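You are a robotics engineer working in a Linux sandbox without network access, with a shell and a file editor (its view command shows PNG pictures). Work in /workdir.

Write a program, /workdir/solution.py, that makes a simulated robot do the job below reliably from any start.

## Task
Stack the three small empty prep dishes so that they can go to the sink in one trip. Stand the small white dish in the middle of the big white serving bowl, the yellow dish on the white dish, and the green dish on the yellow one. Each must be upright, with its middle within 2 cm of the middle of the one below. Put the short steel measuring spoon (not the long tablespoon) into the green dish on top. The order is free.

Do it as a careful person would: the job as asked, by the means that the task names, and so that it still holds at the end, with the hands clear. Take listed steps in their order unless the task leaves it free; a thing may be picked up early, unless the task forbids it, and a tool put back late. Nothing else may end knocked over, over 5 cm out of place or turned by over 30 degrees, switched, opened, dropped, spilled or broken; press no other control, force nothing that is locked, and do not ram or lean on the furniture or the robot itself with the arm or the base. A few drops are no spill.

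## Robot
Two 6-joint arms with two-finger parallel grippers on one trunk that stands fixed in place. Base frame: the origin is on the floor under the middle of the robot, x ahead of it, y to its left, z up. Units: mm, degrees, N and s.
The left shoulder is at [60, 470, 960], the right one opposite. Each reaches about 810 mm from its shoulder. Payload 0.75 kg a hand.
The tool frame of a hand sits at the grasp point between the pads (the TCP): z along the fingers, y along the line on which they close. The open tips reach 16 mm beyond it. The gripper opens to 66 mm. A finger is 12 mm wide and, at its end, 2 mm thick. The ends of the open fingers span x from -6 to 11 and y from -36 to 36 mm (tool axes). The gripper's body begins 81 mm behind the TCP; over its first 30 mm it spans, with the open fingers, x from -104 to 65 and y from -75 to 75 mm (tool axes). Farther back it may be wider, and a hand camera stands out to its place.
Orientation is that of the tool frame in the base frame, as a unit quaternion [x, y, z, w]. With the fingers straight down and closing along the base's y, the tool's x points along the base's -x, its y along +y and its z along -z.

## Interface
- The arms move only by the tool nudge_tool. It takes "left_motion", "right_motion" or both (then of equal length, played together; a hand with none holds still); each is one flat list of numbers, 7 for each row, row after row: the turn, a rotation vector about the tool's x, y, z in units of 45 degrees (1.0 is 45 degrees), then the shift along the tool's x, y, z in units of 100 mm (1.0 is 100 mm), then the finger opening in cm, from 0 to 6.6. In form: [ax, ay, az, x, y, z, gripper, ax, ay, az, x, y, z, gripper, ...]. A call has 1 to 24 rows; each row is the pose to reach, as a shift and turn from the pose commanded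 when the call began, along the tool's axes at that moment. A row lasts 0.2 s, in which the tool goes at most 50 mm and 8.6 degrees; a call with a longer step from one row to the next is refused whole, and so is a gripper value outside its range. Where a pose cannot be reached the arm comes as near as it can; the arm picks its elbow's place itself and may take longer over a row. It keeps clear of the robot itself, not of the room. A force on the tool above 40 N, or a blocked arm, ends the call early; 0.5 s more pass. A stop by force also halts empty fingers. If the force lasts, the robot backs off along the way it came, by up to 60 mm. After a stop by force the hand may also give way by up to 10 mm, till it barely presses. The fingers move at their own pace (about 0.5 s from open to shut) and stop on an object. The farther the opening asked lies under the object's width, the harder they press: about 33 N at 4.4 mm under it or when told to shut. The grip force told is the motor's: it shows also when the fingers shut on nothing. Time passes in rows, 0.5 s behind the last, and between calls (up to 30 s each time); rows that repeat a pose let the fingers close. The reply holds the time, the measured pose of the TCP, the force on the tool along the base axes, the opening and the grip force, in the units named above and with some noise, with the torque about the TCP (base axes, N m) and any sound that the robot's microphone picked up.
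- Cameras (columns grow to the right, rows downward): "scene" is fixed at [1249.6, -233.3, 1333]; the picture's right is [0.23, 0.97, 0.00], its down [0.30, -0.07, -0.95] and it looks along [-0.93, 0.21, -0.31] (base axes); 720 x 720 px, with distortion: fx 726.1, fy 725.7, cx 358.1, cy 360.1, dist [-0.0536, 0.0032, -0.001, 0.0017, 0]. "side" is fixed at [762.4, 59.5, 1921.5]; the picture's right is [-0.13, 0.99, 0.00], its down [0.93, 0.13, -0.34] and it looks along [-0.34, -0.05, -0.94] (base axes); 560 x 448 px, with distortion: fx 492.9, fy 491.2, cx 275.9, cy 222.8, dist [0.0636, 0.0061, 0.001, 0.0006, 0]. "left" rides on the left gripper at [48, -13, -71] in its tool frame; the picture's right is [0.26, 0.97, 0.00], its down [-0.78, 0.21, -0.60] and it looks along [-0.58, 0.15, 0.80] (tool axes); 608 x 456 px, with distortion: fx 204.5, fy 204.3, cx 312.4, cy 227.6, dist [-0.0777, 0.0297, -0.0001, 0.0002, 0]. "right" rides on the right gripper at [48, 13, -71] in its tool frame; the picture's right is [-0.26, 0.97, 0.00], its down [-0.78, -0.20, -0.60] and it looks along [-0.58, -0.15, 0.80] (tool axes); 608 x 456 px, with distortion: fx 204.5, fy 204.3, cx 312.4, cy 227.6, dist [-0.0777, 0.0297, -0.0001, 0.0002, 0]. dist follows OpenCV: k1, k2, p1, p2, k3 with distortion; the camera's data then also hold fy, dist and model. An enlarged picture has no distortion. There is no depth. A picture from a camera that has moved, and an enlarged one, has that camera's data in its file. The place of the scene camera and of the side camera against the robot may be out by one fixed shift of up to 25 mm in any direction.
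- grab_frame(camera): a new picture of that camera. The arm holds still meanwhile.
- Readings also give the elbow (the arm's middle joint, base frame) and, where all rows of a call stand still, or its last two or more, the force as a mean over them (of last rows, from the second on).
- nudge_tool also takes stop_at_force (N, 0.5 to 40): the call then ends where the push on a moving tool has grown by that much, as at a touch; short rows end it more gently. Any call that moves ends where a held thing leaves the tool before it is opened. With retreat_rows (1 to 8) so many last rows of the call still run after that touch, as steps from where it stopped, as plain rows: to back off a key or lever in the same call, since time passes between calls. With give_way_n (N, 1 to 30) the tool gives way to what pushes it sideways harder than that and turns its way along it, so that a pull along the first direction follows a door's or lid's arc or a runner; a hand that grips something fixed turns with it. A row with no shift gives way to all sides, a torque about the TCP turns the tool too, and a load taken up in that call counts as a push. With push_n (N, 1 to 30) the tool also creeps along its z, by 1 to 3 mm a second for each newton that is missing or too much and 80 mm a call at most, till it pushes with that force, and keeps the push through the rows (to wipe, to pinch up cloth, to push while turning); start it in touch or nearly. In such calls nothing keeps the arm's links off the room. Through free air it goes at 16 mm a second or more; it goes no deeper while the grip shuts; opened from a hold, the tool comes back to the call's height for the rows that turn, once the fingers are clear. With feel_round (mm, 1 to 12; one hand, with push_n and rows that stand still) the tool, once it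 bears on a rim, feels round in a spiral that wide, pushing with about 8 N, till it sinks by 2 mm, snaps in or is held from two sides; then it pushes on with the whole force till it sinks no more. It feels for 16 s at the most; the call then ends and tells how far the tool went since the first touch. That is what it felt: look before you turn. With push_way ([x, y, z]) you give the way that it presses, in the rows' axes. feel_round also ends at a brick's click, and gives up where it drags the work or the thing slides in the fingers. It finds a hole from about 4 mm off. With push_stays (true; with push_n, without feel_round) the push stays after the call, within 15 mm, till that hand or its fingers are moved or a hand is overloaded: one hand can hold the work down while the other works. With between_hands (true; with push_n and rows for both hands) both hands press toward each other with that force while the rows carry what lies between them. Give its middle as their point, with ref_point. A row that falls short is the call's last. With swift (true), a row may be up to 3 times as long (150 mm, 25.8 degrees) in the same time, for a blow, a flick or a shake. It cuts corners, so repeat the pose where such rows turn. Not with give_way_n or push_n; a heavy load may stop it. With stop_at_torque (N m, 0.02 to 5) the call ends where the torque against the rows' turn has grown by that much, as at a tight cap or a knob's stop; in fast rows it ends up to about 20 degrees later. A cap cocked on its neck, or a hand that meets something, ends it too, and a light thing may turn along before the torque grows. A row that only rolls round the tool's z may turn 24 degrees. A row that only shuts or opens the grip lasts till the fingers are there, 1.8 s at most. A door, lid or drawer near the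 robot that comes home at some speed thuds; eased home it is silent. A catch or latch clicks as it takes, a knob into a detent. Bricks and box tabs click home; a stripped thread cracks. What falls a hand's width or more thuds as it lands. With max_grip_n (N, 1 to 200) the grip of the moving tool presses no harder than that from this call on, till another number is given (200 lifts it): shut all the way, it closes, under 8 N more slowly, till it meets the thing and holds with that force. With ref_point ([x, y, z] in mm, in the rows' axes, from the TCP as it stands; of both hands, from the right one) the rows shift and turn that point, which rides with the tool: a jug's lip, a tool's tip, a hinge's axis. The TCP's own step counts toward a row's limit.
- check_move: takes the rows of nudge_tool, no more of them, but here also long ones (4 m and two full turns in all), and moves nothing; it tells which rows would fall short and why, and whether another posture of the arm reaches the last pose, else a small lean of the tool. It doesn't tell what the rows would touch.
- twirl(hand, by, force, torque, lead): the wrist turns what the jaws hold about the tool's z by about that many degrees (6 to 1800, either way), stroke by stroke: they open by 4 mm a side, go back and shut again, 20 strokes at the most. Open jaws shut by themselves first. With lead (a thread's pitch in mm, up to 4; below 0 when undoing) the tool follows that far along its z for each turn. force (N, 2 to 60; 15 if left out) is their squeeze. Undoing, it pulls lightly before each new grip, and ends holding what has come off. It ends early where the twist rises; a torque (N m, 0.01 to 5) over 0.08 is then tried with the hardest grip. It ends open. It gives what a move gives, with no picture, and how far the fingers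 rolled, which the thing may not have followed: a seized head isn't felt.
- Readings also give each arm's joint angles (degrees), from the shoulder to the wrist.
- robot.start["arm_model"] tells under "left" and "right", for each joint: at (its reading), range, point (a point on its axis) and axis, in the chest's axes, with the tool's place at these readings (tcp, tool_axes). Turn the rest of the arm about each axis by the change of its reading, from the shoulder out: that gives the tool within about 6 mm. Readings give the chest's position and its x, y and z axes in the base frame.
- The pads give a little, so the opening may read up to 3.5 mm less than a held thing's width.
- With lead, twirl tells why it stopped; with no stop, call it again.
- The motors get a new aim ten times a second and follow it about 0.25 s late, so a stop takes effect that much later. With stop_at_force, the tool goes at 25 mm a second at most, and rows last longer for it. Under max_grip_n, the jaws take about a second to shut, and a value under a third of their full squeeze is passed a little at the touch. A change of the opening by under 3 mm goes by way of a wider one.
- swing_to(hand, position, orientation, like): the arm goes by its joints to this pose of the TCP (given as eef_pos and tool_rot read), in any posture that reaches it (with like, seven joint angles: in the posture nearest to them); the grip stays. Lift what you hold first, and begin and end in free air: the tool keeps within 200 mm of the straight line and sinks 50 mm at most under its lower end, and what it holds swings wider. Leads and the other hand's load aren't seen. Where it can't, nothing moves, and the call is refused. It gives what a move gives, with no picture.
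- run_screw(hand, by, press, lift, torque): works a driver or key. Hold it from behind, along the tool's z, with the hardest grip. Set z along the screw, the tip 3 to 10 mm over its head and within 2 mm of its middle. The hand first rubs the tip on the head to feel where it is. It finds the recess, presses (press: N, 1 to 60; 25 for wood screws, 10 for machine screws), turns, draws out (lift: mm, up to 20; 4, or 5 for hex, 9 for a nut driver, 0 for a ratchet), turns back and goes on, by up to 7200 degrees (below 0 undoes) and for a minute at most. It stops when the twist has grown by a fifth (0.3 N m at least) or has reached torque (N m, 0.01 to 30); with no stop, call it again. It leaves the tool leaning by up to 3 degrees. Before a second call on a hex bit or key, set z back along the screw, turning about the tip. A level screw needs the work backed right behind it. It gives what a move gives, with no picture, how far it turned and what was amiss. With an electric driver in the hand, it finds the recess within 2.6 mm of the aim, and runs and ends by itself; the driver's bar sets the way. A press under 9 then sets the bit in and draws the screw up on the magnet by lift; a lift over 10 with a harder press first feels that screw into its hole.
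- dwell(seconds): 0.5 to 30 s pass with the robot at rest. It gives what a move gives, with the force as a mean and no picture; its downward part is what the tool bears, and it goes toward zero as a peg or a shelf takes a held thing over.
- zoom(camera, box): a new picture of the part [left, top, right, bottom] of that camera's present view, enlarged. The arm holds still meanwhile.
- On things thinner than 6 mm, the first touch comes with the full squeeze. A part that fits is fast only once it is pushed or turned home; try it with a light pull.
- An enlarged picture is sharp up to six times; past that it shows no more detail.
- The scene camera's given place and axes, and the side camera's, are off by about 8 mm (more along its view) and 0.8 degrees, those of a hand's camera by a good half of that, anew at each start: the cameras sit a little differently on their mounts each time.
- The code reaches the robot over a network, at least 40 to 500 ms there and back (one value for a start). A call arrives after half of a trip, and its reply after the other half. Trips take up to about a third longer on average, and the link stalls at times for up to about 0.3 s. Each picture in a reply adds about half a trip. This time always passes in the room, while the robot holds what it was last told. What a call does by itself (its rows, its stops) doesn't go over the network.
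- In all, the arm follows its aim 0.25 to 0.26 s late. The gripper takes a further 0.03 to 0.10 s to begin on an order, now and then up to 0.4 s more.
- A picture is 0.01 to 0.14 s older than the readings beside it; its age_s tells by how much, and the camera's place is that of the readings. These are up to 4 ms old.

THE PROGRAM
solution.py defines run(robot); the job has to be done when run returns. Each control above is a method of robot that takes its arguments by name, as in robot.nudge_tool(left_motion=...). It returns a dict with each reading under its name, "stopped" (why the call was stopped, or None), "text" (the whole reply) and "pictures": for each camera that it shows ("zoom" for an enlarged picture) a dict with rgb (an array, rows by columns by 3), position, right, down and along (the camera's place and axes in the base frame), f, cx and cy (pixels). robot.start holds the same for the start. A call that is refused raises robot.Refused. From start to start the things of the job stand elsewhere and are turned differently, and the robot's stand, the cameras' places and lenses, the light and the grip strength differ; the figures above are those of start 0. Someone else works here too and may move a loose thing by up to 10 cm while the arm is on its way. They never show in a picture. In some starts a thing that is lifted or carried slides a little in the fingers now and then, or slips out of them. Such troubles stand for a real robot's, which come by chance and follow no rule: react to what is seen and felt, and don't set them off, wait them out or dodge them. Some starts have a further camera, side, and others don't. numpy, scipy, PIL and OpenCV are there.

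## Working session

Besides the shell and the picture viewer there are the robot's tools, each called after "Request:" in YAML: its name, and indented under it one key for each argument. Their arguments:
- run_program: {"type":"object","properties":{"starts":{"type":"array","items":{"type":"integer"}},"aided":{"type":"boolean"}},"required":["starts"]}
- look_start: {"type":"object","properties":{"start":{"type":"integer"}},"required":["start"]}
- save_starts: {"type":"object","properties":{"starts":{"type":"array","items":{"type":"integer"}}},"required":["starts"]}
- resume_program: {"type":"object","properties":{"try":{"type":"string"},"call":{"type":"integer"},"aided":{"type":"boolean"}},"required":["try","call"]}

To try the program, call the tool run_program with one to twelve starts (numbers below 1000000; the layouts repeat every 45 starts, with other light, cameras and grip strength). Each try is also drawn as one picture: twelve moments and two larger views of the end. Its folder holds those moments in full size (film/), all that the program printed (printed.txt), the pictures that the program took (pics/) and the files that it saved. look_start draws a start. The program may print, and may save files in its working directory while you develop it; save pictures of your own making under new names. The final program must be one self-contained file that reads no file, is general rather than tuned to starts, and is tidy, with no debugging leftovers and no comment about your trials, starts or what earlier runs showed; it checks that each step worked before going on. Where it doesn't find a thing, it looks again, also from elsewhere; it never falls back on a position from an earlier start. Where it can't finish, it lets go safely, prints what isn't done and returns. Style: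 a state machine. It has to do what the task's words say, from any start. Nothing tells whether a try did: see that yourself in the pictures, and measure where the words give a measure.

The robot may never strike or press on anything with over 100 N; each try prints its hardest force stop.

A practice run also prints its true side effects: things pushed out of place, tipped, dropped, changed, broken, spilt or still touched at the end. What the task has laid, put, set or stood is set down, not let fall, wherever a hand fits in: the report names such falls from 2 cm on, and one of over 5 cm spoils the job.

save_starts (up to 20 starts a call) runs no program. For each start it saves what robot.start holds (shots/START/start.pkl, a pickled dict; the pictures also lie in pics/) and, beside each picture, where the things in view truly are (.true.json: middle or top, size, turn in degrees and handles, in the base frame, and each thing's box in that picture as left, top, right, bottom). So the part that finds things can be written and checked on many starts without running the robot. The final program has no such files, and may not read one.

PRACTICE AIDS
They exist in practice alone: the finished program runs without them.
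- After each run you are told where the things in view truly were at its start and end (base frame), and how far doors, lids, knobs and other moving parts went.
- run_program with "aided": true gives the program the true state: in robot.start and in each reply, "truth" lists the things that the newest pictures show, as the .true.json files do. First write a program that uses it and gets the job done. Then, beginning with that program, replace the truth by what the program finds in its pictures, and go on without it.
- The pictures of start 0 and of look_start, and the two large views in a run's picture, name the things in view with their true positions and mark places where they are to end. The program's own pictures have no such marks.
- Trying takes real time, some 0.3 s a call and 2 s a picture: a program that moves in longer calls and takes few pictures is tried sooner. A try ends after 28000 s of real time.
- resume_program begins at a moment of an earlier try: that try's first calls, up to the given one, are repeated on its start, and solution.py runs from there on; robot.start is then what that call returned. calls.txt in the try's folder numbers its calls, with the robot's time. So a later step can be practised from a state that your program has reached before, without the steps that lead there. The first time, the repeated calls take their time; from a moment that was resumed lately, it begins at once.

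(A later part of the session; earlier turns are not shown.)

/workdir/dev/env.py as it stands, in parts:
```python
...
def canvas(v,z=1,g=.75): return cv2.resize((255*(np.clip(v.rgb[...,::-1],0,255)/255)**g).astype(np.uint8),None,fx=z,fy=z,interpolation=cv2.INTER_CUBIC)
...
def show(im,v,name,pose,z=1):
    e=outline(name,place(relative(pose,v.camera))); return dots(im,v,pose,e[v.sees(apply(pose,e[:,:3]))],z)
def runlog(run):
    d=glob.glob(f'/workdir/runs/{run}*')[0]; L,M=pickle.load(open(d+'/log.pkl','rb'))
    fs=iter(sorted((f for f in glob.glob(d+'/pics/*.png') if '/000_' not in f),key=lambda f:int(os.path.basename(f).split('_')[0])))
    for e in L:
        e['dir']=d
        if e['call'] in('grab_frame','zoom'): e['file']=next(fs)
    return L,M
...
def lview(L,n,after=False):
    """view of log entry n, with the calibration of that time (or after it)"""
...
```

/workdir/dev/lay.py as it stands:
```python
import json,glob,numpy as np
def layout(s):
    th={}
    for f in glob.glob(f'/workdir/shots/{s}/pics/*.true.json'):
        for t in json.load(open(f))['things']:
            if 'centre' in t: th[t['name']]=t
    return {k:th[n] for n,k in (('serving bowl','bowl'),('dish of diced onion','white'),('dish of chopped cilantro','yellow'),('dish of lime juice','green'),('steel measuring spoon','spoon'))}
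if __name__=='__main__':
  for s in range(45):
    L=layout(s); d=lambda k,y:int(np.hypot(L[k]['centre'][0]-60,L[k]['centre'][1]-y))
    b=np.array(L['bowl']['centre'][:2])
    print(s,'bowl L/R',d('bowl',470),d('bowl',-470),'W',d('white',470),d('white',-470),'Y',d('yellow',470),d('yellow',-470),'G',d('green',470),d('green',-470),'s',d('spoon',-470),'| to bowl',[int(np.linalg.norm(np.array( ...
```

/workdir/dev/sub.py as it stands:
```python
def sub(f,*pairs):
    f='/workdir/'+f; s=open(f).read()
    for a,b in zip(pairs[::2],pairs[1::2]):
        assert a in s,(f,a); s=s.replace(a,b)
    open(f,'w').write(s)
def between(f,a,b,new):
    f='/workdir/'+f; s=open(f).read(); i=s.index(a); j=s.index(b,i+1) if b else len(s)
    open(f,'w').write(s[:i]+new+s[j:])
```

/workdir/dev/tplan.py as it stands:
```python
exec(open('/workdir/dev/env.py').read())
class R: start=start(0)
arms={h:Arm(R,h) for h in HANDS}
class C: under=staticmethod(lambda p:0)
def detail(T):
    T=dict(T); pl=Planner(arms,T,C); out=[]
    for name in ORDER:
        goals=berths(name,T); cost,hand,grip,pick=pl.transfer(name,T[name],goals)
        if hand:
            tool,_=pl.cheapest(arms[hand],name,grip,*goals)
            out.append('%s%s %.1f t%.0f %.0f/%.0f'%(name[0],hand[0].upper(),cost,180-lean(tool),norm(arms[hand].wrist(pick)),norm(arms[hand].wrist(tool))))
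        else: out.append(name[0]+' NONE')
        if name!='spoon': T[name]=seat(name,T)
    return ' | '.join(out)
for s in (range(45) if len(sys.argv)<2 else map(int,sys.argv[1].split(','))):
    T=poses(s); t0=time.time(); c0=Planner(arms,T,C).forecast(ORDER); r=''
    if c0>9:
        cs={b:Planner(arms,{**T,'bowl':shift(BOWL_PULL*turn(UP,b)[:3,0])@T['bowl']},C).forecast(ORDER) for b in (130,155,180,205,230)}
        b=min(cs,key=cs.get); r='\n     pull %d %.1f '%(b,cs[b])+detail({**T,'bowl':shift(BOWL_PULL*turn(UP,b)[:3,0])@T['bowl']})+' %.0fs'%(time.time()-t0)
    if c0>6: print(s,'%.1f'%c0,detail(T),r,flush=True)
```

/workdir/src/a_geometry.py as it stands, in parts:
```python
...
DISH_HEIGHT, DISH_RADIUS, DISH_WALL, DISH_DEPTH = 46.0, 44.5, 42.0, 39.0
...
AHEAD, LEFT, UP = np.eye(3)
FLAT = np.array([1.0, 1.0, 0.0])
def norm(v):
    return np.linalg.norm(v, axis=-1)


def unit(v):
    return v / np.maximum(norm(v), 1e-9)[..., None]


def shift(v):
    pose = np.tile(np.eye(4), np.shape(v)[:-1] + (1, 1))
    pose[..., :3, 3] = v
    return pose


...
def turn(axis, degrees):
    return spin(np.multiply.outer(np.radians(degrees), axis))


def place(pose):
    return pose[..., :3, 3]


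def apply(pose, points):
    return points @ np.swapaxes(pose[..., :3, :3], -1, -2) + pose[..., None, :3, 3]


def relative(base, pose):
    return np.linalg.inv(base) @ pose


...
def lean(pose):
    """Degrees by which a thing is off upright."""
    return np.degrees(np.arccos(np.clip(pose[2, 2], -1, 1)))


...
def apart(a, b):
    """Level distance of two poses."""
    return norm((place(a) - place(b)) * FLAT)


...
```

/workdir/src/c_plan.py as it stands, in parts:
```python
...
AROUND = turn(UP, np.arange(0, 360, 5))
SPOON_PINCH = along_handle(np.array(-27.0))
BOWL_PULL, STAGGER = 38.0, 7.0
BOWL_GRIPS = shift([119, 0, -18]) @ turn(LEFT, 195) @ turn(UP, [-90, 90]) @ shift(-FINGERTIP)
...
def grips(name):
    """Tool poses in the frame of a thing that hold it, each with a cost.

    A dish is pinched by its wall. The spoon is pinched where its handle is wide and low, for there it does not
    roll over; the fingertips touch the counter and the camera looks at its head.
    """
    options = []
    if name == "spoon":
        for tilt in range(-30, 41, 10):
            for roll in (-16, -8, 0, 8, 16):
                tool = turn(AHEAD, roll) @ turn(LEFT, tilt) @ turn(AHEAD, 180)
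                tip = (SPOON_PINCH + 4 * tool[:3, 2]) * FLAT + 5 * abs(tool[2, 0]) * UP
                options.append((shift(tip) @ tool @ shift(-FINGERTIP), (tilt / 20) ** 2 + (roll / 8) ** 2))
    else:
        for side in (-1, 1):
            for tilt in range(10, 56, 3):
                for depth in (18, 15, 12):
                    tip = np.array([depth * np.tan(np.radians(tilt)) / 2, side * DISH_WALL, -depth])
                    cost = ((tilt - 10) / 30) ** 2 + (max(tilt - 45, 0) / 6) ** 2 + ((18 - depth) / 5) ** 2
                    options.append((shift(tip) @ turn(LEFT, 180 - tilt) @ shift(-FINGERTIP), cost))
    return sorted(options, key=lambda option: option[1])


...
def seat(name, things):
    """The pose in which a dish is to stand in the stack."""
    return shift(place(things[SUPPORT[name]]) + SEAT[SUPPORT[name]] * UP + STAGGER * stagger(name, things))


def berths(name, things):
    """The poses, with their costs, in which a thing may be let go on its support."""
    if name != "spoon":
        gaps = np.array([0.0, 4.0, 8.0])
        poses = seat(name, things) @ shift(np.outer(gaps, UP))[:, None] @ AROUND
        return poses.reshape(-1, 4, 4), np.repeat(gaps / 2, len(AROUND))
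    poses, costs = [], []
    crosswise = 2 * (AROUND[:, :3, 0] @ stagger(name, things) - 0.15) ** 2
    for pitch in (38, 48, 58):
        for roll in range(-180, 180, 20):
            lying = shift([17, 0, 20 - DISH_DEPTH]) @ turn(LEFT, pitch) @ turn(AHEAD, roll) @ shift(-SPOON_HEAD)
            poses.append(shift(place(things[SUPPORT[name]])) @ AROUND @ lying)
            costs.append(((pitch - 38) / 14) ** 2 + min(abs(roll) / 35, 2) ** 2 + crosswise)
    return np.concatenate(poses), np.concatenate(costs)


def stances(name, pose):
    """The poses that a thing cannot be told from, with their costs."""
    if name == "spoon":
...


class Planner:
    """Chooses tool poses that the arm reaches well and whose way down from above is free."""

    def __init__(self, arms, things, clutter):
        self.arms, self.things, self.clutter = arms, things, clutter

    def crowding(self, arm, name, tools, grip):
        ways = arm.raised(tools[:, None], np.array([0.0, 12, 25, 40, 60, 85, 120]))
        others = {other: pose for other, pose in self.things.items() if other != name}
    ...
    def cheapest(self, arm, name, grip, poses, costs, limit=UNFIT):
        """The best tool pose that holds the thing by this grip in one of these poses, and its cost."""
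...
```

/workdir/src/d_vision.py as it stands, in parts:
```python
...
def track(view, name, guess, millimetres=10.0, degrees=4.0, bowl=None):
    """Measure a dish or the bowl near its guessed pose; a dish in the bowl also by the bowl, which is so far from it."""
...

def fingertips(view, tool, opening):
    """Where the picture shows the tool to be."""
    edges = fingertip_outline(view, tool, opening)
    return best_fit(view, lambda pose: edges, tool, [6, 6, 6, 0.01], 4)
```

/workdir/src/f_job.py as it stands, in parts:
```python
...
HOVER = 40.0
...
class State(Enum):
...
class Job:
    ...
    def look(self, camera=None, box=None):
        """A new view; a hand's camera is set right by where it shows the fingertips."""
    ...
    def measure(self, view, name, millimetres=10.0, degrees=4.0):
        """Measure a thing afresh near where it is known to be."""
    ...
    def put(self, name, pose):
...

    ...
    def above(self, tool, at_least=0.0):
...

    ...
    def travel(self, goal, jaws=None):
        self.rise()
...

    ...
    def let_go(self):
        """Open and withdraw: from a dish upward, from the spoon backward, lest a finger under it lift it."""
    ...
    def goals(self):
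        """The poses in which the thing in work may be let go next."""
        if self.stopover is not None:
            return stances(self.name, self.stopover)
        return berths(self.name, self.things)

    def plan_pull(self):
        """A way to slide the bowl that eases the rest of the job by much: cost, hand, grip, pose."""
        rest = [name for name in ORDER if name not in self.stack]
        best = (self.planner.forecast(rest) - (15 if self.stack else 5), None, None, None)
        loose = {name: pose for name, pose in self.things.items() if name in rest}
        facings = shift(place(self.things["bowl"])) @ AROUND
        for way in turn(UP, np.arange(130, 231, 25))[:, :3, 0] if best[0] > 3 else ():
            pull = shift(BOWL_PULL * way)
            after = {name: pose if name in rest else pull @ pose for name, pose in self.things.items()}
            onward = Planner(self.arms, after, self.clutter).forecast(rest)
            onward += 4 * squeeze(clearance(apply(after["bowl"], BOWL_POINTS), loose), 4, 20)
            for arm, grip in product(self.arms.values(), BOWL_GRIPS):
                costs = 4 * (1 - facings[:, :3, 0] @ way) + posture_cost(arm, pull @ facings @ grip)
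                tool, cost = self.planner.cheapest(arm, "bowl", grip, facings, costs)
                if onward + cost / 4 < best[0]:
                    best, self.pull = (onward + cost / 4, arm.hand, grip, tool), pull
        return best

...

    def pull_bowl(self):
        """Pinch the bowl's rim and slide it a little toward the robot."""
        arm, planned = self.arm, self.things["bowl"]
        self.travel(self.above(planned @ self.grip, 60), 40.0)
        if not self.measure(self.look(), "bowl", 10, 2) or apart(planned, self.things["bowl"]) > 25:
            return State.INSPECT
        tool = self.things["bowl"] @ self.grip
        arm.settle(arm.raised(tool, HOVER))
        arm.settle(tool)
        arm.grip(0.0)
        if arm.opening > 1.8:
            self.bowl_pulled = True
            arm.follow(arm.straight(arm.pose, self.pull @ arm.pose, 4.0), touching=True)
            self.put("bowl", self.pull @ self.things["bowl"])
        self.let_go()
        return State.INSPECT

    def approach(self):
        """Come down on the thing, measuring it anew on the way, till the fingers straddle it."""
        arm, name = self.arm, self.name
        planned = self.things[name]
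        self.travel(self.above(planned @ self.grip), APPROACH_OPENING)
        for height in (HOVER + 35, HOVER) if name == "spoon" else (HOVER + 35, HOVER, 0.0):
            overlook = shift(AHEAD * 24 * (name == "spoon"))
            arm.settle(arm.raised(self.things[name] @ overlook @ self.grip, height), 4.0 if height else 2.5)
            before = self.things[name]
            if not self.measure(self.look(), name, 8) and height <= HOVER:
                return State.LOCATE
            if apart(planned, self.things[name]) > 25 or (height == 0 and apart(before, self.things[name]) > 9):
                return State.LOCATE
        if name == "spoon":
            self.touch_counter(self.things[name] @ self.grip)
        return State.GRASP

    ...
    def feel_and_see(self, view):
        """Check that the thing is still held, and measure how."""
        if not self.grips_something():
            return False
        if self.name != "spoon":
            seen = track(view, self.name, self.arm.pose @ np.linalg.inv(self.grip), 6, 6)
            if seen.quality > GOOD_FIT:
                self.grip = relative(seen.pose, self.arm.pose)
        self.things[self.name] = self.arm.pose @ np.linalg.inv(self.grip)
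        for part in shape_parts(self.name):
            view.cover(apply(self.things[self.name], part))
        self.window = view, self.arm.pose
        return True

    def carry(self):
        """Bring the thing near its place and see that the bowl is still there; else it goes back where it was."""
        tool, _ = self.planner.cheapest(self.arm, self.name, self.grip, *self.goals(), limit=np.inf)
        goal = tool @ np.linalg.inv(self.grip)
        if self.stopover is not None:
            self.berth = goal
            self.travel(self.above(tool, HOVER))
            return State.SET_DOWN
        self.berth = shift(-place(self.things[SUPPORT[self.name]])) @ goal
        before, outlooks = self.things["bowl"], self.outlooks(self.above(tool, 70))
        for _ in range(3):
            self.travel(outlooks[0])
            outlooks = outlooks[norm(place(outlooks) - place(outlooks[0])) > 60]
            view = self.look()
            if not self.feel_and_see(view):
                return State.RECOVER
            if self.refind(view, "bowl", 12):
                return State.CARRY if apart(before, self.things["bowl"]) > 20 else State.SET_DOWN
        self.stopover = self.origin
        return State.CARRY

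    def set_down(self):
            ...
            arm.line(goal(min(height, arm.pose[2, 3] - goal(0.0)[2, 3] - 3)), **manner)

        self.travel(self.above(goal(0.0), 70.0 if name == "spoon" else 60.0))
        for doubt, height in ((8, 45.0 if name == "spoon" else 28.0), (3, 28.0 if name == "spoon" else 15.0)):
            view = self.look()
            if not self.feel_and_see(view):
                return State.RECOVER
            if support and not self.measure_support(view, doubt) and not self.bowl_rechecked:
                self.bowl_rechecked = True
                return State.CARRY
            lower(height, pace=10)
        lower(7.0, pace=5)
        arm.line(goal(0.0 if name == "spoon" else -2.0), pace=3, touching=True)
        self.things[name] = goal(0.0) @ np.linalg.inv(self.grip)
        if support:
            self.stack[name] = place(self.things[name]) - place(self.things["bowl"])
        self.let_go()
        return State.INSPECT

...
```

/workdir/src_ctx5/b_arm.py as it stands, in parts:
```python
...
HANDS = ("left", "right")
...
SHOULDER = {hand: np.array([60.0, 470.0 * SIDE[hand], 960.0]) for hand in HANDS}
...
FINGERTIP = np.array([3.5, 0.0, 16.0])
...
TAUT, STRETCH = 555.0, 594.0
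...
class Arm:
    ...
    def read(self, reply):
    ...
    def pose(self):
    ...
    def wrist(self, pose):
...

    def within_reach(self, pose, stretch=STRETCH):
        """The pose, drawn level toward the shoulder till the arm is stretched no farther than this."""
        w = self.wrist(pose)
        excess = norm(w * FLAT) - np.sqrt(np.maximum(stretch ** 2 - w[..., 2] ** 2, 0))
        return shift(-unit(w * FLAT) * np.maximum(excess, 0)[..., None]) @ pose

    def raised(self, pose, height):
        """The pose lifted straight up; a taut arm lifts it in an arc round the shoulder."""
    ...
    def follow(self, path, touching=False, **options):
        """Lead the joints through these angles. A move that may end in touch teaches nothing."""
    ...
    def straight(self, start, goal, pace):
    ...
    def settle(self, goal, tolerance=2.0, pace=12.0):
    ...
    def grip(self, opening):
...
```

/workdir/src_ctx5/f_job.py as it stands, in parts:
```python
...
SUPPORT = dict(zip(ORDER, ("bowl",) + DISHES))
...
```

```bash
cd /workdir; export OMP_NUM_THREADS=1; cat > /tmp/e.py <<'E'
exec(open('/workdir/dev/sub.py').read())
sub('src/c_plan.py',
'BOWL_PULL, STAGGER = 38.0, 7.0','BOWL_PULL, STAGGER = 41.0, 7.0',
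'''    A dish is pinched by its wall. The spoon''','''    A dish is pinched by its wall; fingers that lie aslant and deep on its curve tend to wedge it round. The spoon''',
'''                    cost = ((tilt - 10) / 30) ** 2 + (max(tilt - 45, 0) / 6) ** 2 + ((18 - depth) / 5) ** 2
''','''                    wedge = (depth + 12 * np.sin(np.radians(tilt))) / np.cos(np.radians(tilt)) ** 2 / (2 * DISH_WALL)
                    cost = ((tilt - 10) / 30) ** 2 + (max(wedge - 0.42, 0) / 0.13) ** 2 + ((18 - depth) / 5) ** 2
''',
'''        gaps = np.array([0.0, 4.0, 8.0])
        poses = seat(name, things) @ shift(np.outer(gaps, UP))[:, None] @ AROUND
        return poses.reshape(-1, 4, 4), np.repeat(gaps / 2, len(AROUND))
''','''        options = [(gap * UP, gap / 2) for gap in (0, 4, 8)]
        if SUPPORT[name] == "bowl":
            options += [(8 * unit((SHOULDER[hand] - place(things["bowl"])) * FLAT) + 4 * UP, 7.0) for hand in HANDS]
        offsets, costs = zip(*options)
        return (seat(name, things) @ shift(offsets)[:, None] @ AROUND).reshape(-1, 4, 4), np.repeat(costs, len(AROUND))
''')
between('src/f_job.py','    def pull_bowl(self):','    def approach(self):','''    def pull_bowl(self):
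        """Pinch the bowl's rim and slide it a little toward the robot, measuring it after each tug."""
        arm, planned = self.arm, self.things["bowl"]
        self.travel(self.above(planned @ self.grip, 60), 40.0)
        for height in (HOVER, 0.0):
            if not self.measure(self.look(), "bowl", 10, 2) or apart(planned, self.things["bowl"]) > 25:
                return State.INSPECT
            arm.settle(arm.raised(self.things["bowl"] @ self.grip, height))
        self.measure(self.look(), "bowl", 6, 2)
        goal = place(self.things["bowl"]) + self.pull
        arm.grip(0.0)
        if arm.opening > 1.8:
            self.bowl_pulled = True
            for _ in range(4):
                self.measure(self.look(), "bowl", 8, 2)
                start, rest = arm.pose, (goal - place(self.things["bowl"])) * FLAT
                if norm(rest) < 3:
                    break
                arm.follow(arm.straight(start, shift(rest) @ start, 4.0), touching=True)
                self.put("bowl", shift((place(arm.pose) - place(start)) * FLAT) @ self.things["bowl"])
        self.let_go()
        return State.INSPECT

''')
sub('src/f_job.py','best, self.pull = (onward + cost / 4, arm.hand, grip, tool), pull','best, self.pull = (onward + cost / 4, arm.hand, grip, tool), place(pull)')
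sub('dev/tplan.py',"out.append('%s%s %.1f t%.0f %.0f/%.0f'%(name[0],hand[0].upper(),cost,180-lean(tool),","out.append('%s%s %.1f t%.0f d%.0f %.0f/%.0f'%(name[0],hand[0].upper(),cost,180-lean(tool),-apply(grip,FINGERTIP[None])[0,2],")
E
python /tmp/e.py; python dev/tplan.py
```

```text
0 11.9 wL 1.4 t25 d18 305/568 | yL 9.1 t46 d12 588/542 | gR 0.7 t34 d18 496/552 | sR 0.6 t52 d-1 484/543 
     pull 180 10.4 wL 0.5 t22 d18 316/554 | yL 9.1 t46 d12 588/543 | gR 0.4 t28 d18 517/550 | sR 0.4 t48 d-1 484/542 3s
6 27.1 wL 17.7 t40 d18 288/590 | yL 6.2 t43 d15 458/585 | gR 0.7 t31 d18 456/555 | sR 2.6 t51 d-0 408/539 
     pull 130 8.4 wL 3.3 t31 d18 324/577 | yL 1.7 t37 d18 468/566 | gR 0.7 t34 d18 446/548 | sR 2.6 t51 d-0 408/543 5s
7 48.3 w NONE | yL 12.4 t49 d12 499/588 | gR 6.5 t49 d12 554/580 | sR 4.3 t70 d-2 561/563 
     pull 155 20.5 wL 8.6 t37 d15 447/587 | yL 3.7 t40 d15 512/580 | gR 5.0 t46 d12 563/575 | sR 3.2 t70 d-2 561/550 5s
9 9.6 wL 3.1 t31 d18 360/573 | yL 1.6 t37 d18 495/563 | gR 2.8 t43 d15 503/567 | sR 2.1 t68 d-2 440/541 
     pull 180 4.4 wL 1.3 t25 d18 382/567 | yL 0.7 t34 d18 505/548 | gR 1.4 t37 d18 524/563 | sR 1.0 t58 d-1 449/545 3s
10 42.1 wL 19.1 t40 d18 359/593 | yL 20.2 t52 d12 593/561 | gR 1.7 t40 d15 550/556 | sR 1.1 t58 d-1 449/546 
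     pull 155 25.0 wL 4.2 t31 d18 369/582 | yL 18.2 t52 d12 593/562 | gR 1.4 t37 d18 559/554 | sR 1.2 t58 d-1 449/535 4s
11 10.4 wL 0.0 t10 d18 385/460 | yL 0.3 t25 d18 547/424 | gL 5.7 t46 d12 583/372 | sR 4.4 t70 d-1 504/575 
     pull 230 7.9 wL 0.0 t10 d18 385/464 | yL 0.3 t25 d18 547/428 | gR 5.3 t46 d12 573/571 | sR 2.4 t70 d-2 475/547 2s
12 11.0 wL 0.0 t10 d18 467/508 | yL 1.3 t34 d18 567/437 | gR 6.2 t49 d12 549/578 | sR 3.4 t70 d-2 457/561 
     pull 230 5.9 wL 0.0 t10 d18 467/513 | yL 1.3 t34 d18 567/442 | gR 3.1 t43 d15 565/562 | sR 1.5 t61 d-1 487/551 2s
18 25.5 wL 1.8 t28 d18 409/565 | yL 0.8 t34 d18 538/555 | gR 14.2 t52 d12 538/594 | sR 8.8 t67 d-1 457/564 
     pull 205 13.5 wL 1.0 t25 d18 420/560 | yL 0.6 t31 d18 545/550 | gR 4.9 t46 d12 544/579 | sR 7.1 t68 d-1 530/552 3s
19 21.7 wL 0.5 t22 d18 377/554 | yL 15.4 t52 d12 588/535 | gR 3.1 t43 d15 483/572 | sR 2.8 t68 d-2 561/546 
     pull 205 18.4 wL 0.2 t19 d18 387/552 | yL 15.4 t52 d12 588/515 | gR 1.3 t37 d18 500/560 | sR 1.5 t58 d-1 536/544 2s
20 6.3 wL 2.6 t28 d18 319/578 | yL 1.3 t34 d18 459/567 | gR 0.9 t34 d18 436/559 | sR 1.5 t58 d-1 378/531 
22 44.6 wL 19.1 t40 d18 337/593 | yL 5.7 t43 d15 485/583 | gR 14.2 t52 d12 535/593 | sR 5.5 t78 d-2 394/569 
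     pull 180 17.5 wL 4.7 t34 d18 343/576 | yL 2.3 t37 d18 505/574 | gR 6.4 t49 d12 396/576 | sR 4.1 t68 d-1 375/561 6s
23 15.5 wL 0.0 t16 d18 375/543 | yL 1.0 t34 d18 561/496 | gL 6.9 t49 d12 579/461 | sR 7.6 t89 d-1 520/559 
     pull 155 12.3 wL 0.0 t10 d18 396/533 | yL 1.0 t34 d18 561/460 | gL 4.8 t46 d12 578/435 | sR 6.5 t80 d-2 520/580 3s
26 21.7 wL 4.7 t34 d18 353/575 | yL 2.2 t37 d18 487/574 | gR 10.1 t52 d12 469/583 | sR 4.7 t70 d-2 549/576 
     pull 180 10.2 wL 1.8 t28 d18 374/566 | yL 0.8 t34 d18 497/556 | gR 4.8 t46 d12 469/577 | sR 2.8 t70 d-2 549/550 4s
28 9.0 wL 2.6 t28 d18 363/577 | yL 1.3 t34 d18 514/567 | gR 2.7 t43 d15 552/563 | sR 2.5 t61 d-1 462/552 
     pull 180 5.1 wL 1.0 t25 d18 374/561 | yL 0.6 t31 d18 525/551 | gR 1.9 t40 d15 561/549 | sR 1.6 t58 d-1 462/542 3s
29 7.9 wL 1.6 t28 d18 313/563 | yL 0.8 t34 d18 532/553 | gR 3.1 t43 d15 477/572 | sR 2.4 t68 d-2 467/548 
30 7.5 wL 1.4 t25 d18 303/568 | yL 0.7 t34 d18 526/549 | gR 2.9 t40 d15 429/577 | sR 2.5 t68 d-2 422/544 
31 21.5 wL 3.1 t31 d18 385/573 | yL 12.9 t49 d12 590/536 | gR 2.9 t40 d15 441/578 | sR 2.5 t68 d-2 473/543 
     pull 180 17.2 wL 1.3 t25 d18 407/566 | yL 12.9 t49 d12 590/537 | gR 1.5 t37 d18 451/564 | sR 1.6 t58 d-1 446/546 4s
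32 22.1 wR 15.1 t43 d12 581/478 | yR 7.0 t46 d12 579/544 | gR 0.0 t10 d18 441/544 | sR 0.0 t38 d-0 364/499 
     pull 230 20.7 wR 15.1 t43 d12 581/434 | yR 5.5 t46 d12 580/368 | gR 0.0 t10 d18 441/510 | sR 0.0 t38 d-0 364/467 12s
33 6.5 wL 3.3 t31 d18 323/576 | yL 1.7 t37 d18 528/566 | gR 0.5 t31 d18 375/547 | sR 0.9 t48 d-1 380/545 
35 8.1 wL 0.0 t10 d18 355/512 | yL 0.0 t13 d18 546/514 | gR 4.6 t46 d12 505/575 | sR 3.5 t68 d-1 555/548 
40 12.5 wL 3.1 t31 d18 396/573 | yL 1.6 t37 d18 500/562 | gR 5.0 t46 d12 556/578 | sR 2.9 t70 d-2 455/551 
     pull 180 6.9 wL 1.2 t25 d18 418/565 | yL 0.7 t34 d18 510/547 | gR 3.2 t43 d15 566/563 | sR 1.8 t68 d-2 455/540 3s
```

```bash
cd /workdir; export OMP_NUM_THREADS=1; cat > /tmp/t.py <<'E'
exec(open('/workdir/dev/env.py').read())
L,M=runlog('015_start112'); ims=[]
for n in (106,110,112,114):
    e=L[n-1]; v=lview(L,n); grip=L[n-1]['grip']; tool=v.tool
    hinge=shift(FINGERTIP-8*UP)
    res=[]
    for a in (0,-8,-16,-24,8,16):
        g=tool@hinge@turn(LEFT,a)@np.linalg.inv(hinge)@np.linalg.inv(grip)
        t0=time.time(); s=track(v,'green',g,6,6); G=relative(s.pose,tool)
        print(n,a,'q%.2f s%.2f'%(s.quality,s.score),apply(G,FINGERTIP[None])[0],'tilt %.0f lean %.0f'%(180-lean(G),lean(s.pose)),e['T']['green']['tilt'],'%.1fs'%(time.time()-t0)); res.append(s)
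    b=max(res,key=lambda s:s.score)
    ims.append(show(canvas(v,1),v,'green',b.pose,1))
cv2.imwrite('/tmp/a.png',np.vstack([np.hstack(ims[:2]),np.hstack(ims[2:])]))
E
python /tmp/t.py
```

```text
106 0 q0.81 s0.65 [ 17.5 -37.8 -17.4] tilt 53 lean 1 1 0.3s
106 -8 q0.48 s0.38 [ 13.9 -37.  -20.8] tilt 41 lean 12 1 0.3s
106 -16 q0.48 s0.38 [ 13.7 -37.1 -20.9] tilt 41 lean 13 1 0.3s
106 -24 q0.26 s0.22 [ 11.2 -36.4 -20.4] tilt 29 lean 24 1 0.3s
106 8 q0.81 s0.63 [ 17.5 -37.8 -17.4] tilt 53 lean 1 1 0.3s
106 16 q0.24 s0.20 [ 12.  -41.5 -14.1] tilt 69 lean 16 1 0.3s
110 0 q0.37 s0.30 [ 13.1 -42.2 -19.3] tilt 49 lean 4 15 0.3s
110 -8 q0.87 s0.70 [  6.9 -41.  -18.5] tilt 36 lean 16 15 0.3s
110 -16 q0.87 s0.72 [  6.8 -41.1 -18.5] tilt 36 lean 16 15 0.3s
110 -24 q0.87 s0.69 [  6.6 -41.1 -18.6] tilt 36 lean 16 15 0.3s
110 8 q0.29 s0.22 [ 11.1 -41.9 -15.2] tilt 55 lean 3 15 0.3s
110 16 q0.37 s0.25 [ 15.9 -48.8  -9.1] tilt 67 lean 15 15 0.3s
112 0 q0.35 s0.27 [ 17.  -42.6 -22.6] tilt 49 lean 3 17 0.3s
112 -8 q0.38 s0.30 [ 11.1 -41.3 -21.1] tilt 40 lean 12 17 0.3s
112 -16 q0.67 s0.57 [  6.  -40.8 -18. ] tilt 33 lean 18 17 0.4s
112 -24 q0.67 s0.56 [  5.9 -40.8 -18. ] tilt 33 lean 18 17 0.3s
112 8 q0.39 s0.29 [ 17.2 -45.7 -15.2] tilt 59 lean 8 17 0.3s
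112 16 q0.29 s0.19 [ 18.6 -48.6  -8.7] tilt 68 lean 17 17 0.3s
114 0 q0.31 s0.24 [ 14.4 -41.8 -19.4] tilt 48 lean 5 18 0.3s
114 -8 q0.42 s0.30 [ 19.2 -42.8 -25.9] tilt 46 lean 7 18 0.3s
114 -16 q0.42 s0.34 [ 13.4 -42.1 -17.8] tilt 37 lean 16 18 0.3s
114 -24 q0.64 s0.53 [  6.4 -40.9 -17.5] tilt 33 lean 19 18 0.4s
114 8 q0.33 s0.25 [ 13.3 -44.9 -13.2] tilt 57 lean 5 18 0.3s
114 16 q0.33 s0.22 [ 15.5 -48.3  -6.8] tilt 68 lean 16 18 0.3s
```

```bash
cd /workdir; export OMP_NUM_THREADS=1; grep -n "wedge" src/c_plan.py; grep -n "measuring it after each tug" src/f_job.py; cat > /tmp/e.py <<'E'
exec(open('/workdir/dev/sub.py').read())
sub('src/c_plan.py','(max(wedge - 0.42, 0) / 0.13) ** 2','(max(wedge - 0.46, 0) / 0.18) ** 2',
'''class Planner:''','''def landings(name, pose):
    """The poses in which a thing may be let go on the counter; if need be, a dish comes down on the edge of its foot."""
    poses, costs = stances(name, pose)
    leans, edge = np.arange(0.0, 1 if name == "spoon" else 19, 6), np.array([-DISH_WALL, 0, -DISH_HEIGHT])
    poses = poses @ (shift(edge) @ turn(LEFT, -leans) @ shift(-edge))[:, None]
    return poses.reshape(-1, 4, 4), (costs + leans[:, None]).ravel()


class Planner:''',
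'''    A dish is pinched by its wall; fingers that lie aslant and deep on its curve tend to wedge it round. The spoon is pinched where its handle is wide and low, for there it does not
    roll over; the fingertips touch the counter and the camera looks at its head.
''','''    A dish is pinched by its wall; fingers that lie deep and aslant on its curve tend to wedge it round.
    The spoon is pinched where its handle is wide and low, for there it does not roll over; the fingertips
    touch the counter and the camera looks at its head.
''')
sub('src/d_vision.py','''def fingertips(view''','''def track_held(view, name, guess, tool):
    """Measure a dish in the fingers, between which it may have swung round."""
    hinge, fits = tool @ shift(FINGERTIP - 8 * UP), []
    for angle in (0, -9, -18, 9):
        fits.append(track(view, name, hinge @ turn(LEFT, angle) @ np.linalg.inv(hinge) @ guess, 6, 6))
        if fits[-1].quality > 0.65:
            break
    return max(fits, key=lambda fit: fit.score)


def fingertips(view''')
sub('src/f_job.py','seen = track(view, self.name, self.arm.pose @ np.linalg.inv(self.grip), 6, 6)','seen = track_held(view, self.name, self.arm.pose @ np.linalg.inv(self.grip), self.arm.pose)',
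'            return stances(self.name, self.stopover)','            return landings(self.name, self.stopover)',
'''    def plan_pull(self):''','''    def choose_berth(self):
        """Choose how to let the held thing go; if the stack is out of reach as it is held, it goes back where it was."""
        tool, _ = self.planner.cheapest(self.arm, self.name, self.grip, *self.goals(), limit=np.inf)
        self.berth = tool @ np.linalg.inv(self.grip)
        if self.stopover is not None:
            return tool
        if self.arm.reaches(tool):
            self.berth = shift(-place(self.things[SUPPORT[self.name]])) @ self.berth
            return tool
        self.stopover = self.origin
        return self.choose_berth()

    def plan_pull(self):''')
between('src/f_job.py','        tool, _ = self.planner.cheapest(self.arm, self.name, self.grip, *self.goals(), limit=np.inf)\n        goal =','        before, outlooks','''        tool = self.choose_berth()
        if self.stopover is not None:
            self.travel(self.above(tool, HOVER))
            return State.SET_DOWN
''')
sub('src/f_job.py','''        arm, name = self.arm, self.name
        support = SUPPORT[name] if self.stopover is None else None
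''','''        arm, name = self.arm, self.name
        self.choose_berth()
        support = SUPPORT[name] if self.stopover is None else None
''','''                self.bowl_rechecked = True
                return State.CARRY
''','''                self.bowl_rechecked = True
                return State.CARRY
            if support and not arm.reaches(goal(0.0)):
                return State.CARRY
''')
sub('src/b_arm.py','''    def within_reach(self''','''    def reaches(self, pose):
        """Whether the tool can come to within a few mm of this pose."""
        return norm(self.wrist(pose)) < STRETCH + 5

    def within_reach(self''')
E
python /tmp/e.py; python dev/tplan.py 0,6,7,10,12,18,19,22,26,31,32,40; sh dev/build.sh dev
```

```text
83:    A dish is pinched by its wall; fingers that lie aslant and deep on its curve tend to wedge it round. The spoon is pinched where its handle is wide and low, for there it does not
98:                    wedge = (depth + 12 * np.sin(np.radians(tilt))) / np.cos(np.radians(tilt)) ** 2 / (2 * DISH_WALL)
99:                    cost = ((tilt - 10) / 30) ** 2 + (max(wedge - 0.42, 0) / 0.13) ** 2 + ((18 - depth) / 5) ** 2
393:        """Pinch the bowl's rim and slide it a little toward the robot, measuring it after each tug."""
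0 11.2 wL 1.4 t25 d18 305/568 | yL 8.5 t49 d12 580/543 | gR 0.7 t34 d18 496/552 | sR 0.6 t52 d-1 484/543 
     pull 180 9.4 wL 0.5 t22 d18 316/554 | yL 8.1 t49 d15 581/547 | gR 0.4 t28 d18 517/550 | sR 0.4 t48 d-1 484/542 4s
6 26.2 wL 17.2 t40 d18 288/590 | yL 5.8 t43 d15 458/585 | gR 0.7 t34 d18 446/546 | sR 2.6 t51 d-0 408/539 
     pull 130 8.2 wL 3.3 t31 d18 324/577 | yL 1.6 t37 d18 468/566 | gR 0.7 t34 d18 446/548 | sR 2.6 t51 d-0 408/543 7s
7 45.9 w NONE | yL 11.3 t49 d12 499/588 | gR 5.3 t49 d15 555/580 | sR 4.3 t70 d-2 561/563 
     pull 155 19.3 wL 8.6 t37 d15 447/587 | yL 3.5 t40 d18 513/580 | gR 3.9 t46 d15 563/575 | sR 3.2 t70 d-2 561/550 7s
10 38.9 wL 18.6 t40 d18 359/593 | yL 17.7 t52 d12 593/561 | gR 1.4 t40 d18 550/556 | sR 1.1 t58 d-1 449/546 
     pull 130 22.4 wL 3.6 t31 d18 369/579 | yL 15.8 t52 d12 593/562 | gR 1.5 t40 d18 550/559 | sR 1.5 t61 d-1 449/542 6s
12 9.6 wL 0.0 t10 d18 467/508 | yL 1.2 t37 d18 557/435 | gR 4.9 t49 d15 550/578 | sR 3.4 t70 d-2 457/561 
     pull 230 5.3 wL 0.0 t10 d18 467/513 | yL 1.2 t37 d18 557/440 | gR 2.6 t46 d15 557/553 | sR 1.5 t61 d-1 487/551 2s
18 21.7 wL 1.8 t28 d18 409/565 | yL 0.8 t34 d18 538/555 | gR 10.3 t55 d12 538/585 | sR 8.8 t67 d-1 457/564 
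     pull 205 12.5 wL 1.0 t25 d18 420/560 | yL 0.6 t31 d18 545/550 | gR 3.8 t46 d15 545/579 | sR 7.1 t68 d-1 530/552 4s
19 18.9 wL 0.5 t22 d18 377/554 | yL 13.0 t52 d12 588/535 | gR 2.6 t43 d15 483/572 | sR 2.8 t68 d-2 561/546 
     pull 205 15.9 wL 0.2 t19 d18 387/552 | yL 13.0 t52 d12 588/515 | gR 1.1 t37 d18 500/560 | sR 1.5 t58 d-1 536/544 3s
22 39.9 wL 18.7 t40 d18 337/593 | yL 5.3 t43 d15 485/583 | gR 10.5 t55 d12 533/584 | sR 5.5 t78 d-2 394/569 
     pull 180 16.0 wL 4.7 t34 d18 343/576 | yL 2.1 t37 d18 505/574 | gR 5.1 t49 d15 396/576 | sR 4.1 t68 d-1 375/561 8s
26 19.2 wL 4.7 t34 d18 353/575 | yL 2.1 t37 d18 487/574 | gR 7.7 t52 d12 469/583 | sR 4.7 t70 d-2 549/576 
     pull 180 9.2 wL 1.8 t28 d18 374/566 | yL 0.8 t34 d18 497/556 | gR 3.7 t46 d15 470/577 | sR 2.8 t70 d-2 549/550 6s
31 19.3 wL 3.1 t31 d18 385/573 | yL 11.2 t52 d12 582/550 | gR 2.5 t43 d15 447/568 | sR 2.5 t68 d-2 473/543 
     pull 180 15.2 wL 1.3 t25 d18 407/566 | yL 11.0 t52 d12 582/551 | gR 1.3 t40 d18 445/554 | sR 1.6 t58 d-1 446/546 6s
32 21.1 wR 14.6 t43 d15 582/466 | yR 6.4 t46 d15 580/542 | gR 0.0 t10 d18 441/544 | sR 0.0 t38 d-0 364/499 
     pull 205 19.4 wR 14.7 t43 d15 582/417 | yR 4.7 t46 d15 580/371 | gR 0.0 t10 d18 441/509 | sR 0.0 t38 d-0 364/468 18s
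40 11.3 wL 3.1 t31 d18 396/573 | yL 1.4 t37 d18 500/562 | gR 4.0 t46 d15 557/578 | sR 2.9 t70 d-2 455/551 
     pull 180 6.3 wL 1.2 t25 d18 418/565 | yL 0.7 t34 d18 510/547 | gR 2.6 t46 d15 557/554 | sR 1.8 t68 d-2 455/540 4s
```

Request:
run_program:
  starts: [97,100,112,108,116,122]
  aided: true

```text
start 97: the program ran to its end; ended at 366 s after 171 calls; force stops 0; side effects: none; picture: runs/016_start97/film.png
truly, at the start (base frame, mm): dish of diced onion middle [585.0, 335.0, 933.0], turned -61.0 degrees; serving bowl top [591.0, -24.0, 918.0], turned 177.0 degrees; dish of chopped cilantro middle [619.0, 195.0, 933.0], turned -68.0 degrees; dish of lime juice middle [724.0, -255.0, 933.0], turned -109.0 degrees; steel measuring spoon middle [600.0, -349.0, 919.0], turned -100.0 degrees; kitchen scale tare button middle [464.0, 875.0, 929.0], slid to -0.0 (shut 0.0, open 2.0); serving bowl middle [591.0, -24.0, 960.0], turned 177.0 degrees
truly, at the end (base frame, mm): dish of diced onion middle [552.0, -7.0, 941.0], turned -78.0 degrees; serving bowl top [557.0, -10.0, 918.0], turned 174.0 degrees; dish of chopped cilantro middle [547.0, -3.0, 987.0], turned -75.0 degrees; dish of lime juice middle [541.0, 1.0, 1033.0], turned -79.0 degrees; steel measuring spoon middle [554.0, 33.0, 1047.0], turned -112.0 degrees
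truly, parts that move: kitchen scale tare button slides from 0 (shut) to 2 (open) mm: -0 at the start, -0 to -0 on the way, -0 at the end; second worktop cupboard drawer slides from 0 (shut) to 340 (open) mm: 0 at the start, 0 to 0 on the way, 0 at the end; third worktop cupboard drawer slides from 0 (shut) to 340 (open) mm: 0 at the start, 0 to 0 on the way, 0 at the end; fourth worktop cupboard drawer slides from 0 (shut) to 340 (open) mm: 0 at the start, 0 to 0 on the way, 0 at the end
The dishes are stacked and the spoon is in the green one.

start 100: the program ran to its end; ended at 339 s after 179 calls; force stops 1, the hardest at 40 N; side effects: none; picture: runs/016_start100/film.png
truly, at the start (base frame, mm): dish of diced onion middle [449.0, 272.0, 933.0], turned 51.0 degrees; serving bowl top [535.0, -50.0, 918.0], turned -90.0 degrees; dish of chopped cilantro middle [732.0, 145.0, 933.0], turned -81.0 degrees; dish of lime juice middle [693.0, -267.0, 933.0], turned 168.0 degrees; steel measuring spoon middle [432.0, -283.0, 919.0], turned 106.0 degrees; serving bowl middle [535.0, -50.0, 960.0], turned -90.0 degrees
truly, at the end (base frame, mm): dish of diced onion middle [499.0, -47.0, 941.0], turned 40.0 degrees; serving bowl top [497.0, -46.0, 918.0], turned -99.0 degrees; dish of chopped cilantro middle [495.0, -40.0, 987.0], turned -113.0 degrees; dish of lime juice middle [491.0, -35.0, 1033.0], turned -168.0 degrees; steel measuring spoon middle [519.0, -23.0, 1047.0], turned -157.0 degrees
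truly, parts that move: second worktop cupboard drawer slides from 0 (shut) to 340 (open) mm: 0 at the start, 0 to 0 on the way, 0 at the end; third worktop cupboard drawer slides from 0 (shut) to 340 (open) mm: 0 at the start, 0 to 0 on the way, 0 at the end
CARRY: stopped in row 8 (left hand): the held thing left the tool; the commanded pose is now the measured one
INSPECT: stopped in row 2 (left hand): the force on the tool passed its limit at 40 N (the readings are from after the stop); the commanded pose is now the measured one
The dishes are stacked and the spoon is in the green one.

start 112: the program ran to its end; ended at 472 s after 223 calls; force stops 1, the hardest at 40 N; side effects: none; picture: runs/016_start112/film.png
truly, at the start (base frame, mm): dish of diced onion middle [418.0, 254.0, 933.0], turned -102.0 degrees; serving bowl top [591.0, 13.0, 918.0], turned -90.0 degrees; dish of chopped cilantro middle [605.0, 209.0, 933.0], turned 98.0 degrees; dish of lime juice middle [486.0, -208.0, 933.0], turned 139.0 degrees; steel measuring spoon middle [347.0, -302.0, 919.0], turned 78.0 degrees; serving bowl middle [591.0, 13.0, 960.0], turned -90.0 degrees
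truly, at the end (base frame, mm): dish of diced onion middle [552.0, 13.0, 941.0], turned -99.0 degrees; serving bowl top [550.0, 12.0, 918.0], turned -83.0 degrees; dish of chopped cilantro middle [547.0, 20.0, 987.0], turned 102.0 degrees; dish of lime juice middle [544.0, 27.0, 1033.0], turned -178.0 degrees; steel measuring spoon middle [572.0, 20.0, 1046.0], turned 167.0 degrees
CARRY: stopped in row 9 (left hand): the held thing left the tool; the commanded pose is now the measured one
APPROACH: the arm fell short
INSPECT: the arm fell short
SET_DOWN: stopped in row 5 (left hand): the force on the tool passed its limit at 40 N (the readings are from after the stop); the commanded pose is now the measured one
The dishes are stacked and the spoon is in the green one.

start 108: the program ran to its end; ended at 364 s after 165 calls; force stops 0; side effects: none; picture: runs/016_start108/film.png
truly, at the start (base frame, mm): dish of diced onion middle [520.0, 392.0, 933.0], turned 51.0 degrees; serving bowl top [547.0, 57.0, 918.0], turned -89.0 degrees; dish of chopped cilantro middle [652.0, 263.0, 933.0], turned 69.0 degrees; dish of lime juice middle [662.0, -170.0, 933.0], turned 51.0 degrees; steel measuring spoon middle [525.0, -305.0, 919.0], turned 19.0 degrees; serving bowl middle [547.0, 57.0, 960.0], turned -89.0 degrees
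truly, at the end (base frame, mm): dish of diced onion middle [509.0, 42.0, 941.0], turned 36.0 degrees; serving bowl top [508.0, 40.0, 918.0], turned -80.0 degrees; dish of chopped cilantro middle [506.0, 48.0, 987.0], turned 54.0 degrees; dish of lime juice middle [499.0, 52.0, 1033.0], turned 67.0 degrees; steel measuring spoon middle [528.0, 51.0, 1047.0], turned 171.0 degrees
truly, parts that move: second worktop cupboard drawer slides from 0 (shut) to 340 (open) mm: 0 at the start, 0 to 0 on the way, 0 at the end; third worktop cupboard drawer slides from 0 (shut) to 340 (open) mm: 0 at the start, 0 to 0 on the way, 0 at the end; fourth worktop cupboard drawer slides from 0 (shut) to 340 (open) mm: 0 at the start, 0 to 0 on the way, 0 at the end
CARRY: stopped in row 13 (right hand): the held thing left the tool; the commanded pose is now the measured one
The dishes are stacked and the spoon is in the green one.

start 116: the program ran to its end; ended at 295 s after 164 calls; force stops 0; side effects: measuring spoon was dropped, not set down; picture: runs/016_start116/film.png
truly, at the start (base frame, mm): dish of diced onion middle [445.0, 280.0, 933.0], turned -9.0 degrees; serving bowl top [562.0, 27.0, 918.0], turned -19.0 degrees; dish of chopped cilantro middle [606.0, 258.0, 933.0], turned 86.0 degrees; dish of lime juice middle [617.0, -293.0, 933.0], turned -5.0 degrees; steel measuring spoon middle [554.0, -192.0, 919.0], turned -167.0 degrees; serving bowl middle [562.0, 27.0, 960.0], turned -19.0 degrees
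truly, at the end (base frame, mm): dish of diced onion middle [525.0, 30.0, 941.0], turned -6.0 degrees; serving bowl top [522.0, 29.0, 918.0], turned -15.0 degrees; dish of chopped cilantro middle [522.0, 33.0, 987.0], turned 82.0 degrees; dish of lime juice middle [514.0, 37.0, 1033.0], turned 42.0 degrees; steel measuring spoon middle [403.0, -86.0, 919.0], turned 53.0 degrees
truly, parts that move: third worktop cupboard drawer slides from 0 (shut) to 340 (open) mm: 0 at the start, 0 to 0 on the way, 0 at the end; fourth worktop cupboard drawer slides from 0 (shut) to 340 (open) mm: 0 at the start, 0 to 0 on the way, 0 at the end
CARRY: stopped in row 18 (right hand): the held thing left the tool; the commanded pose is now the measured one
No way is free to bring the spoon to its place.
Not in place: spoon

start 122: the program ran to its end; ended at 486 s after 202 calls; force stops 0; side effects: none; picture: runs/016_start122/film.png
truly, at the start (base frame, mm): dish of diced onion middle [353.0, 175.0, 933.0], turned 174.0 degrees; serving bowl top [462.0, -188.0, 918.0], turned 22.0 degrees; dish of chopped cilantro middle [533.0, 67.0, 933.0], turned 70.0 degrees; dish of lime juice middle [493.0, -486.0, 933.0], turned 89.0 degrees; steel measuring spoon middle [353.0, -488.0, 919.0], turned -174.0 degrees; serving bowl middle [462.0, -188.0, 960.0], turned 22.0 degrees; potato masher middle [560.0, 267.0, 940.0], turned -90.0 degrees; garlic bulb middle [600.0, 680.0, 936.0], turned -90.0 degrees
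truly, at the end (base frame, mm): dish of diced onion middle [466.0, -185.0, 941.0], turned 162.0 degrees; serving bowl top [462.0, -188.0, 918.0], turned 22.0 degrees; dish of chopped cilantro middle [463.0, -179.0, 987.0], turned 69.0 degrees; dish of lime juice middle [456.0, -174.0, 1033.0], turned 134.0 degrees; steel measuring spoon middle [510.0, -118.0, 964.0], turned -94.0 degrees; serving bowl middle [462.0, -188.0, 960.0], turned 22.0 degrees
truly, parts that move: fourth worktop cupboard drawer slides from 0 (shut) to 340 (open) mm: 0 at the start, 0 to 0 on the way, 0 at the end
CARRY: stopped in row 8 (right hand): the held thing left the tool; the commanded pose is now the measured one
The spoon is not to be seen.
Not in place: spoon
```

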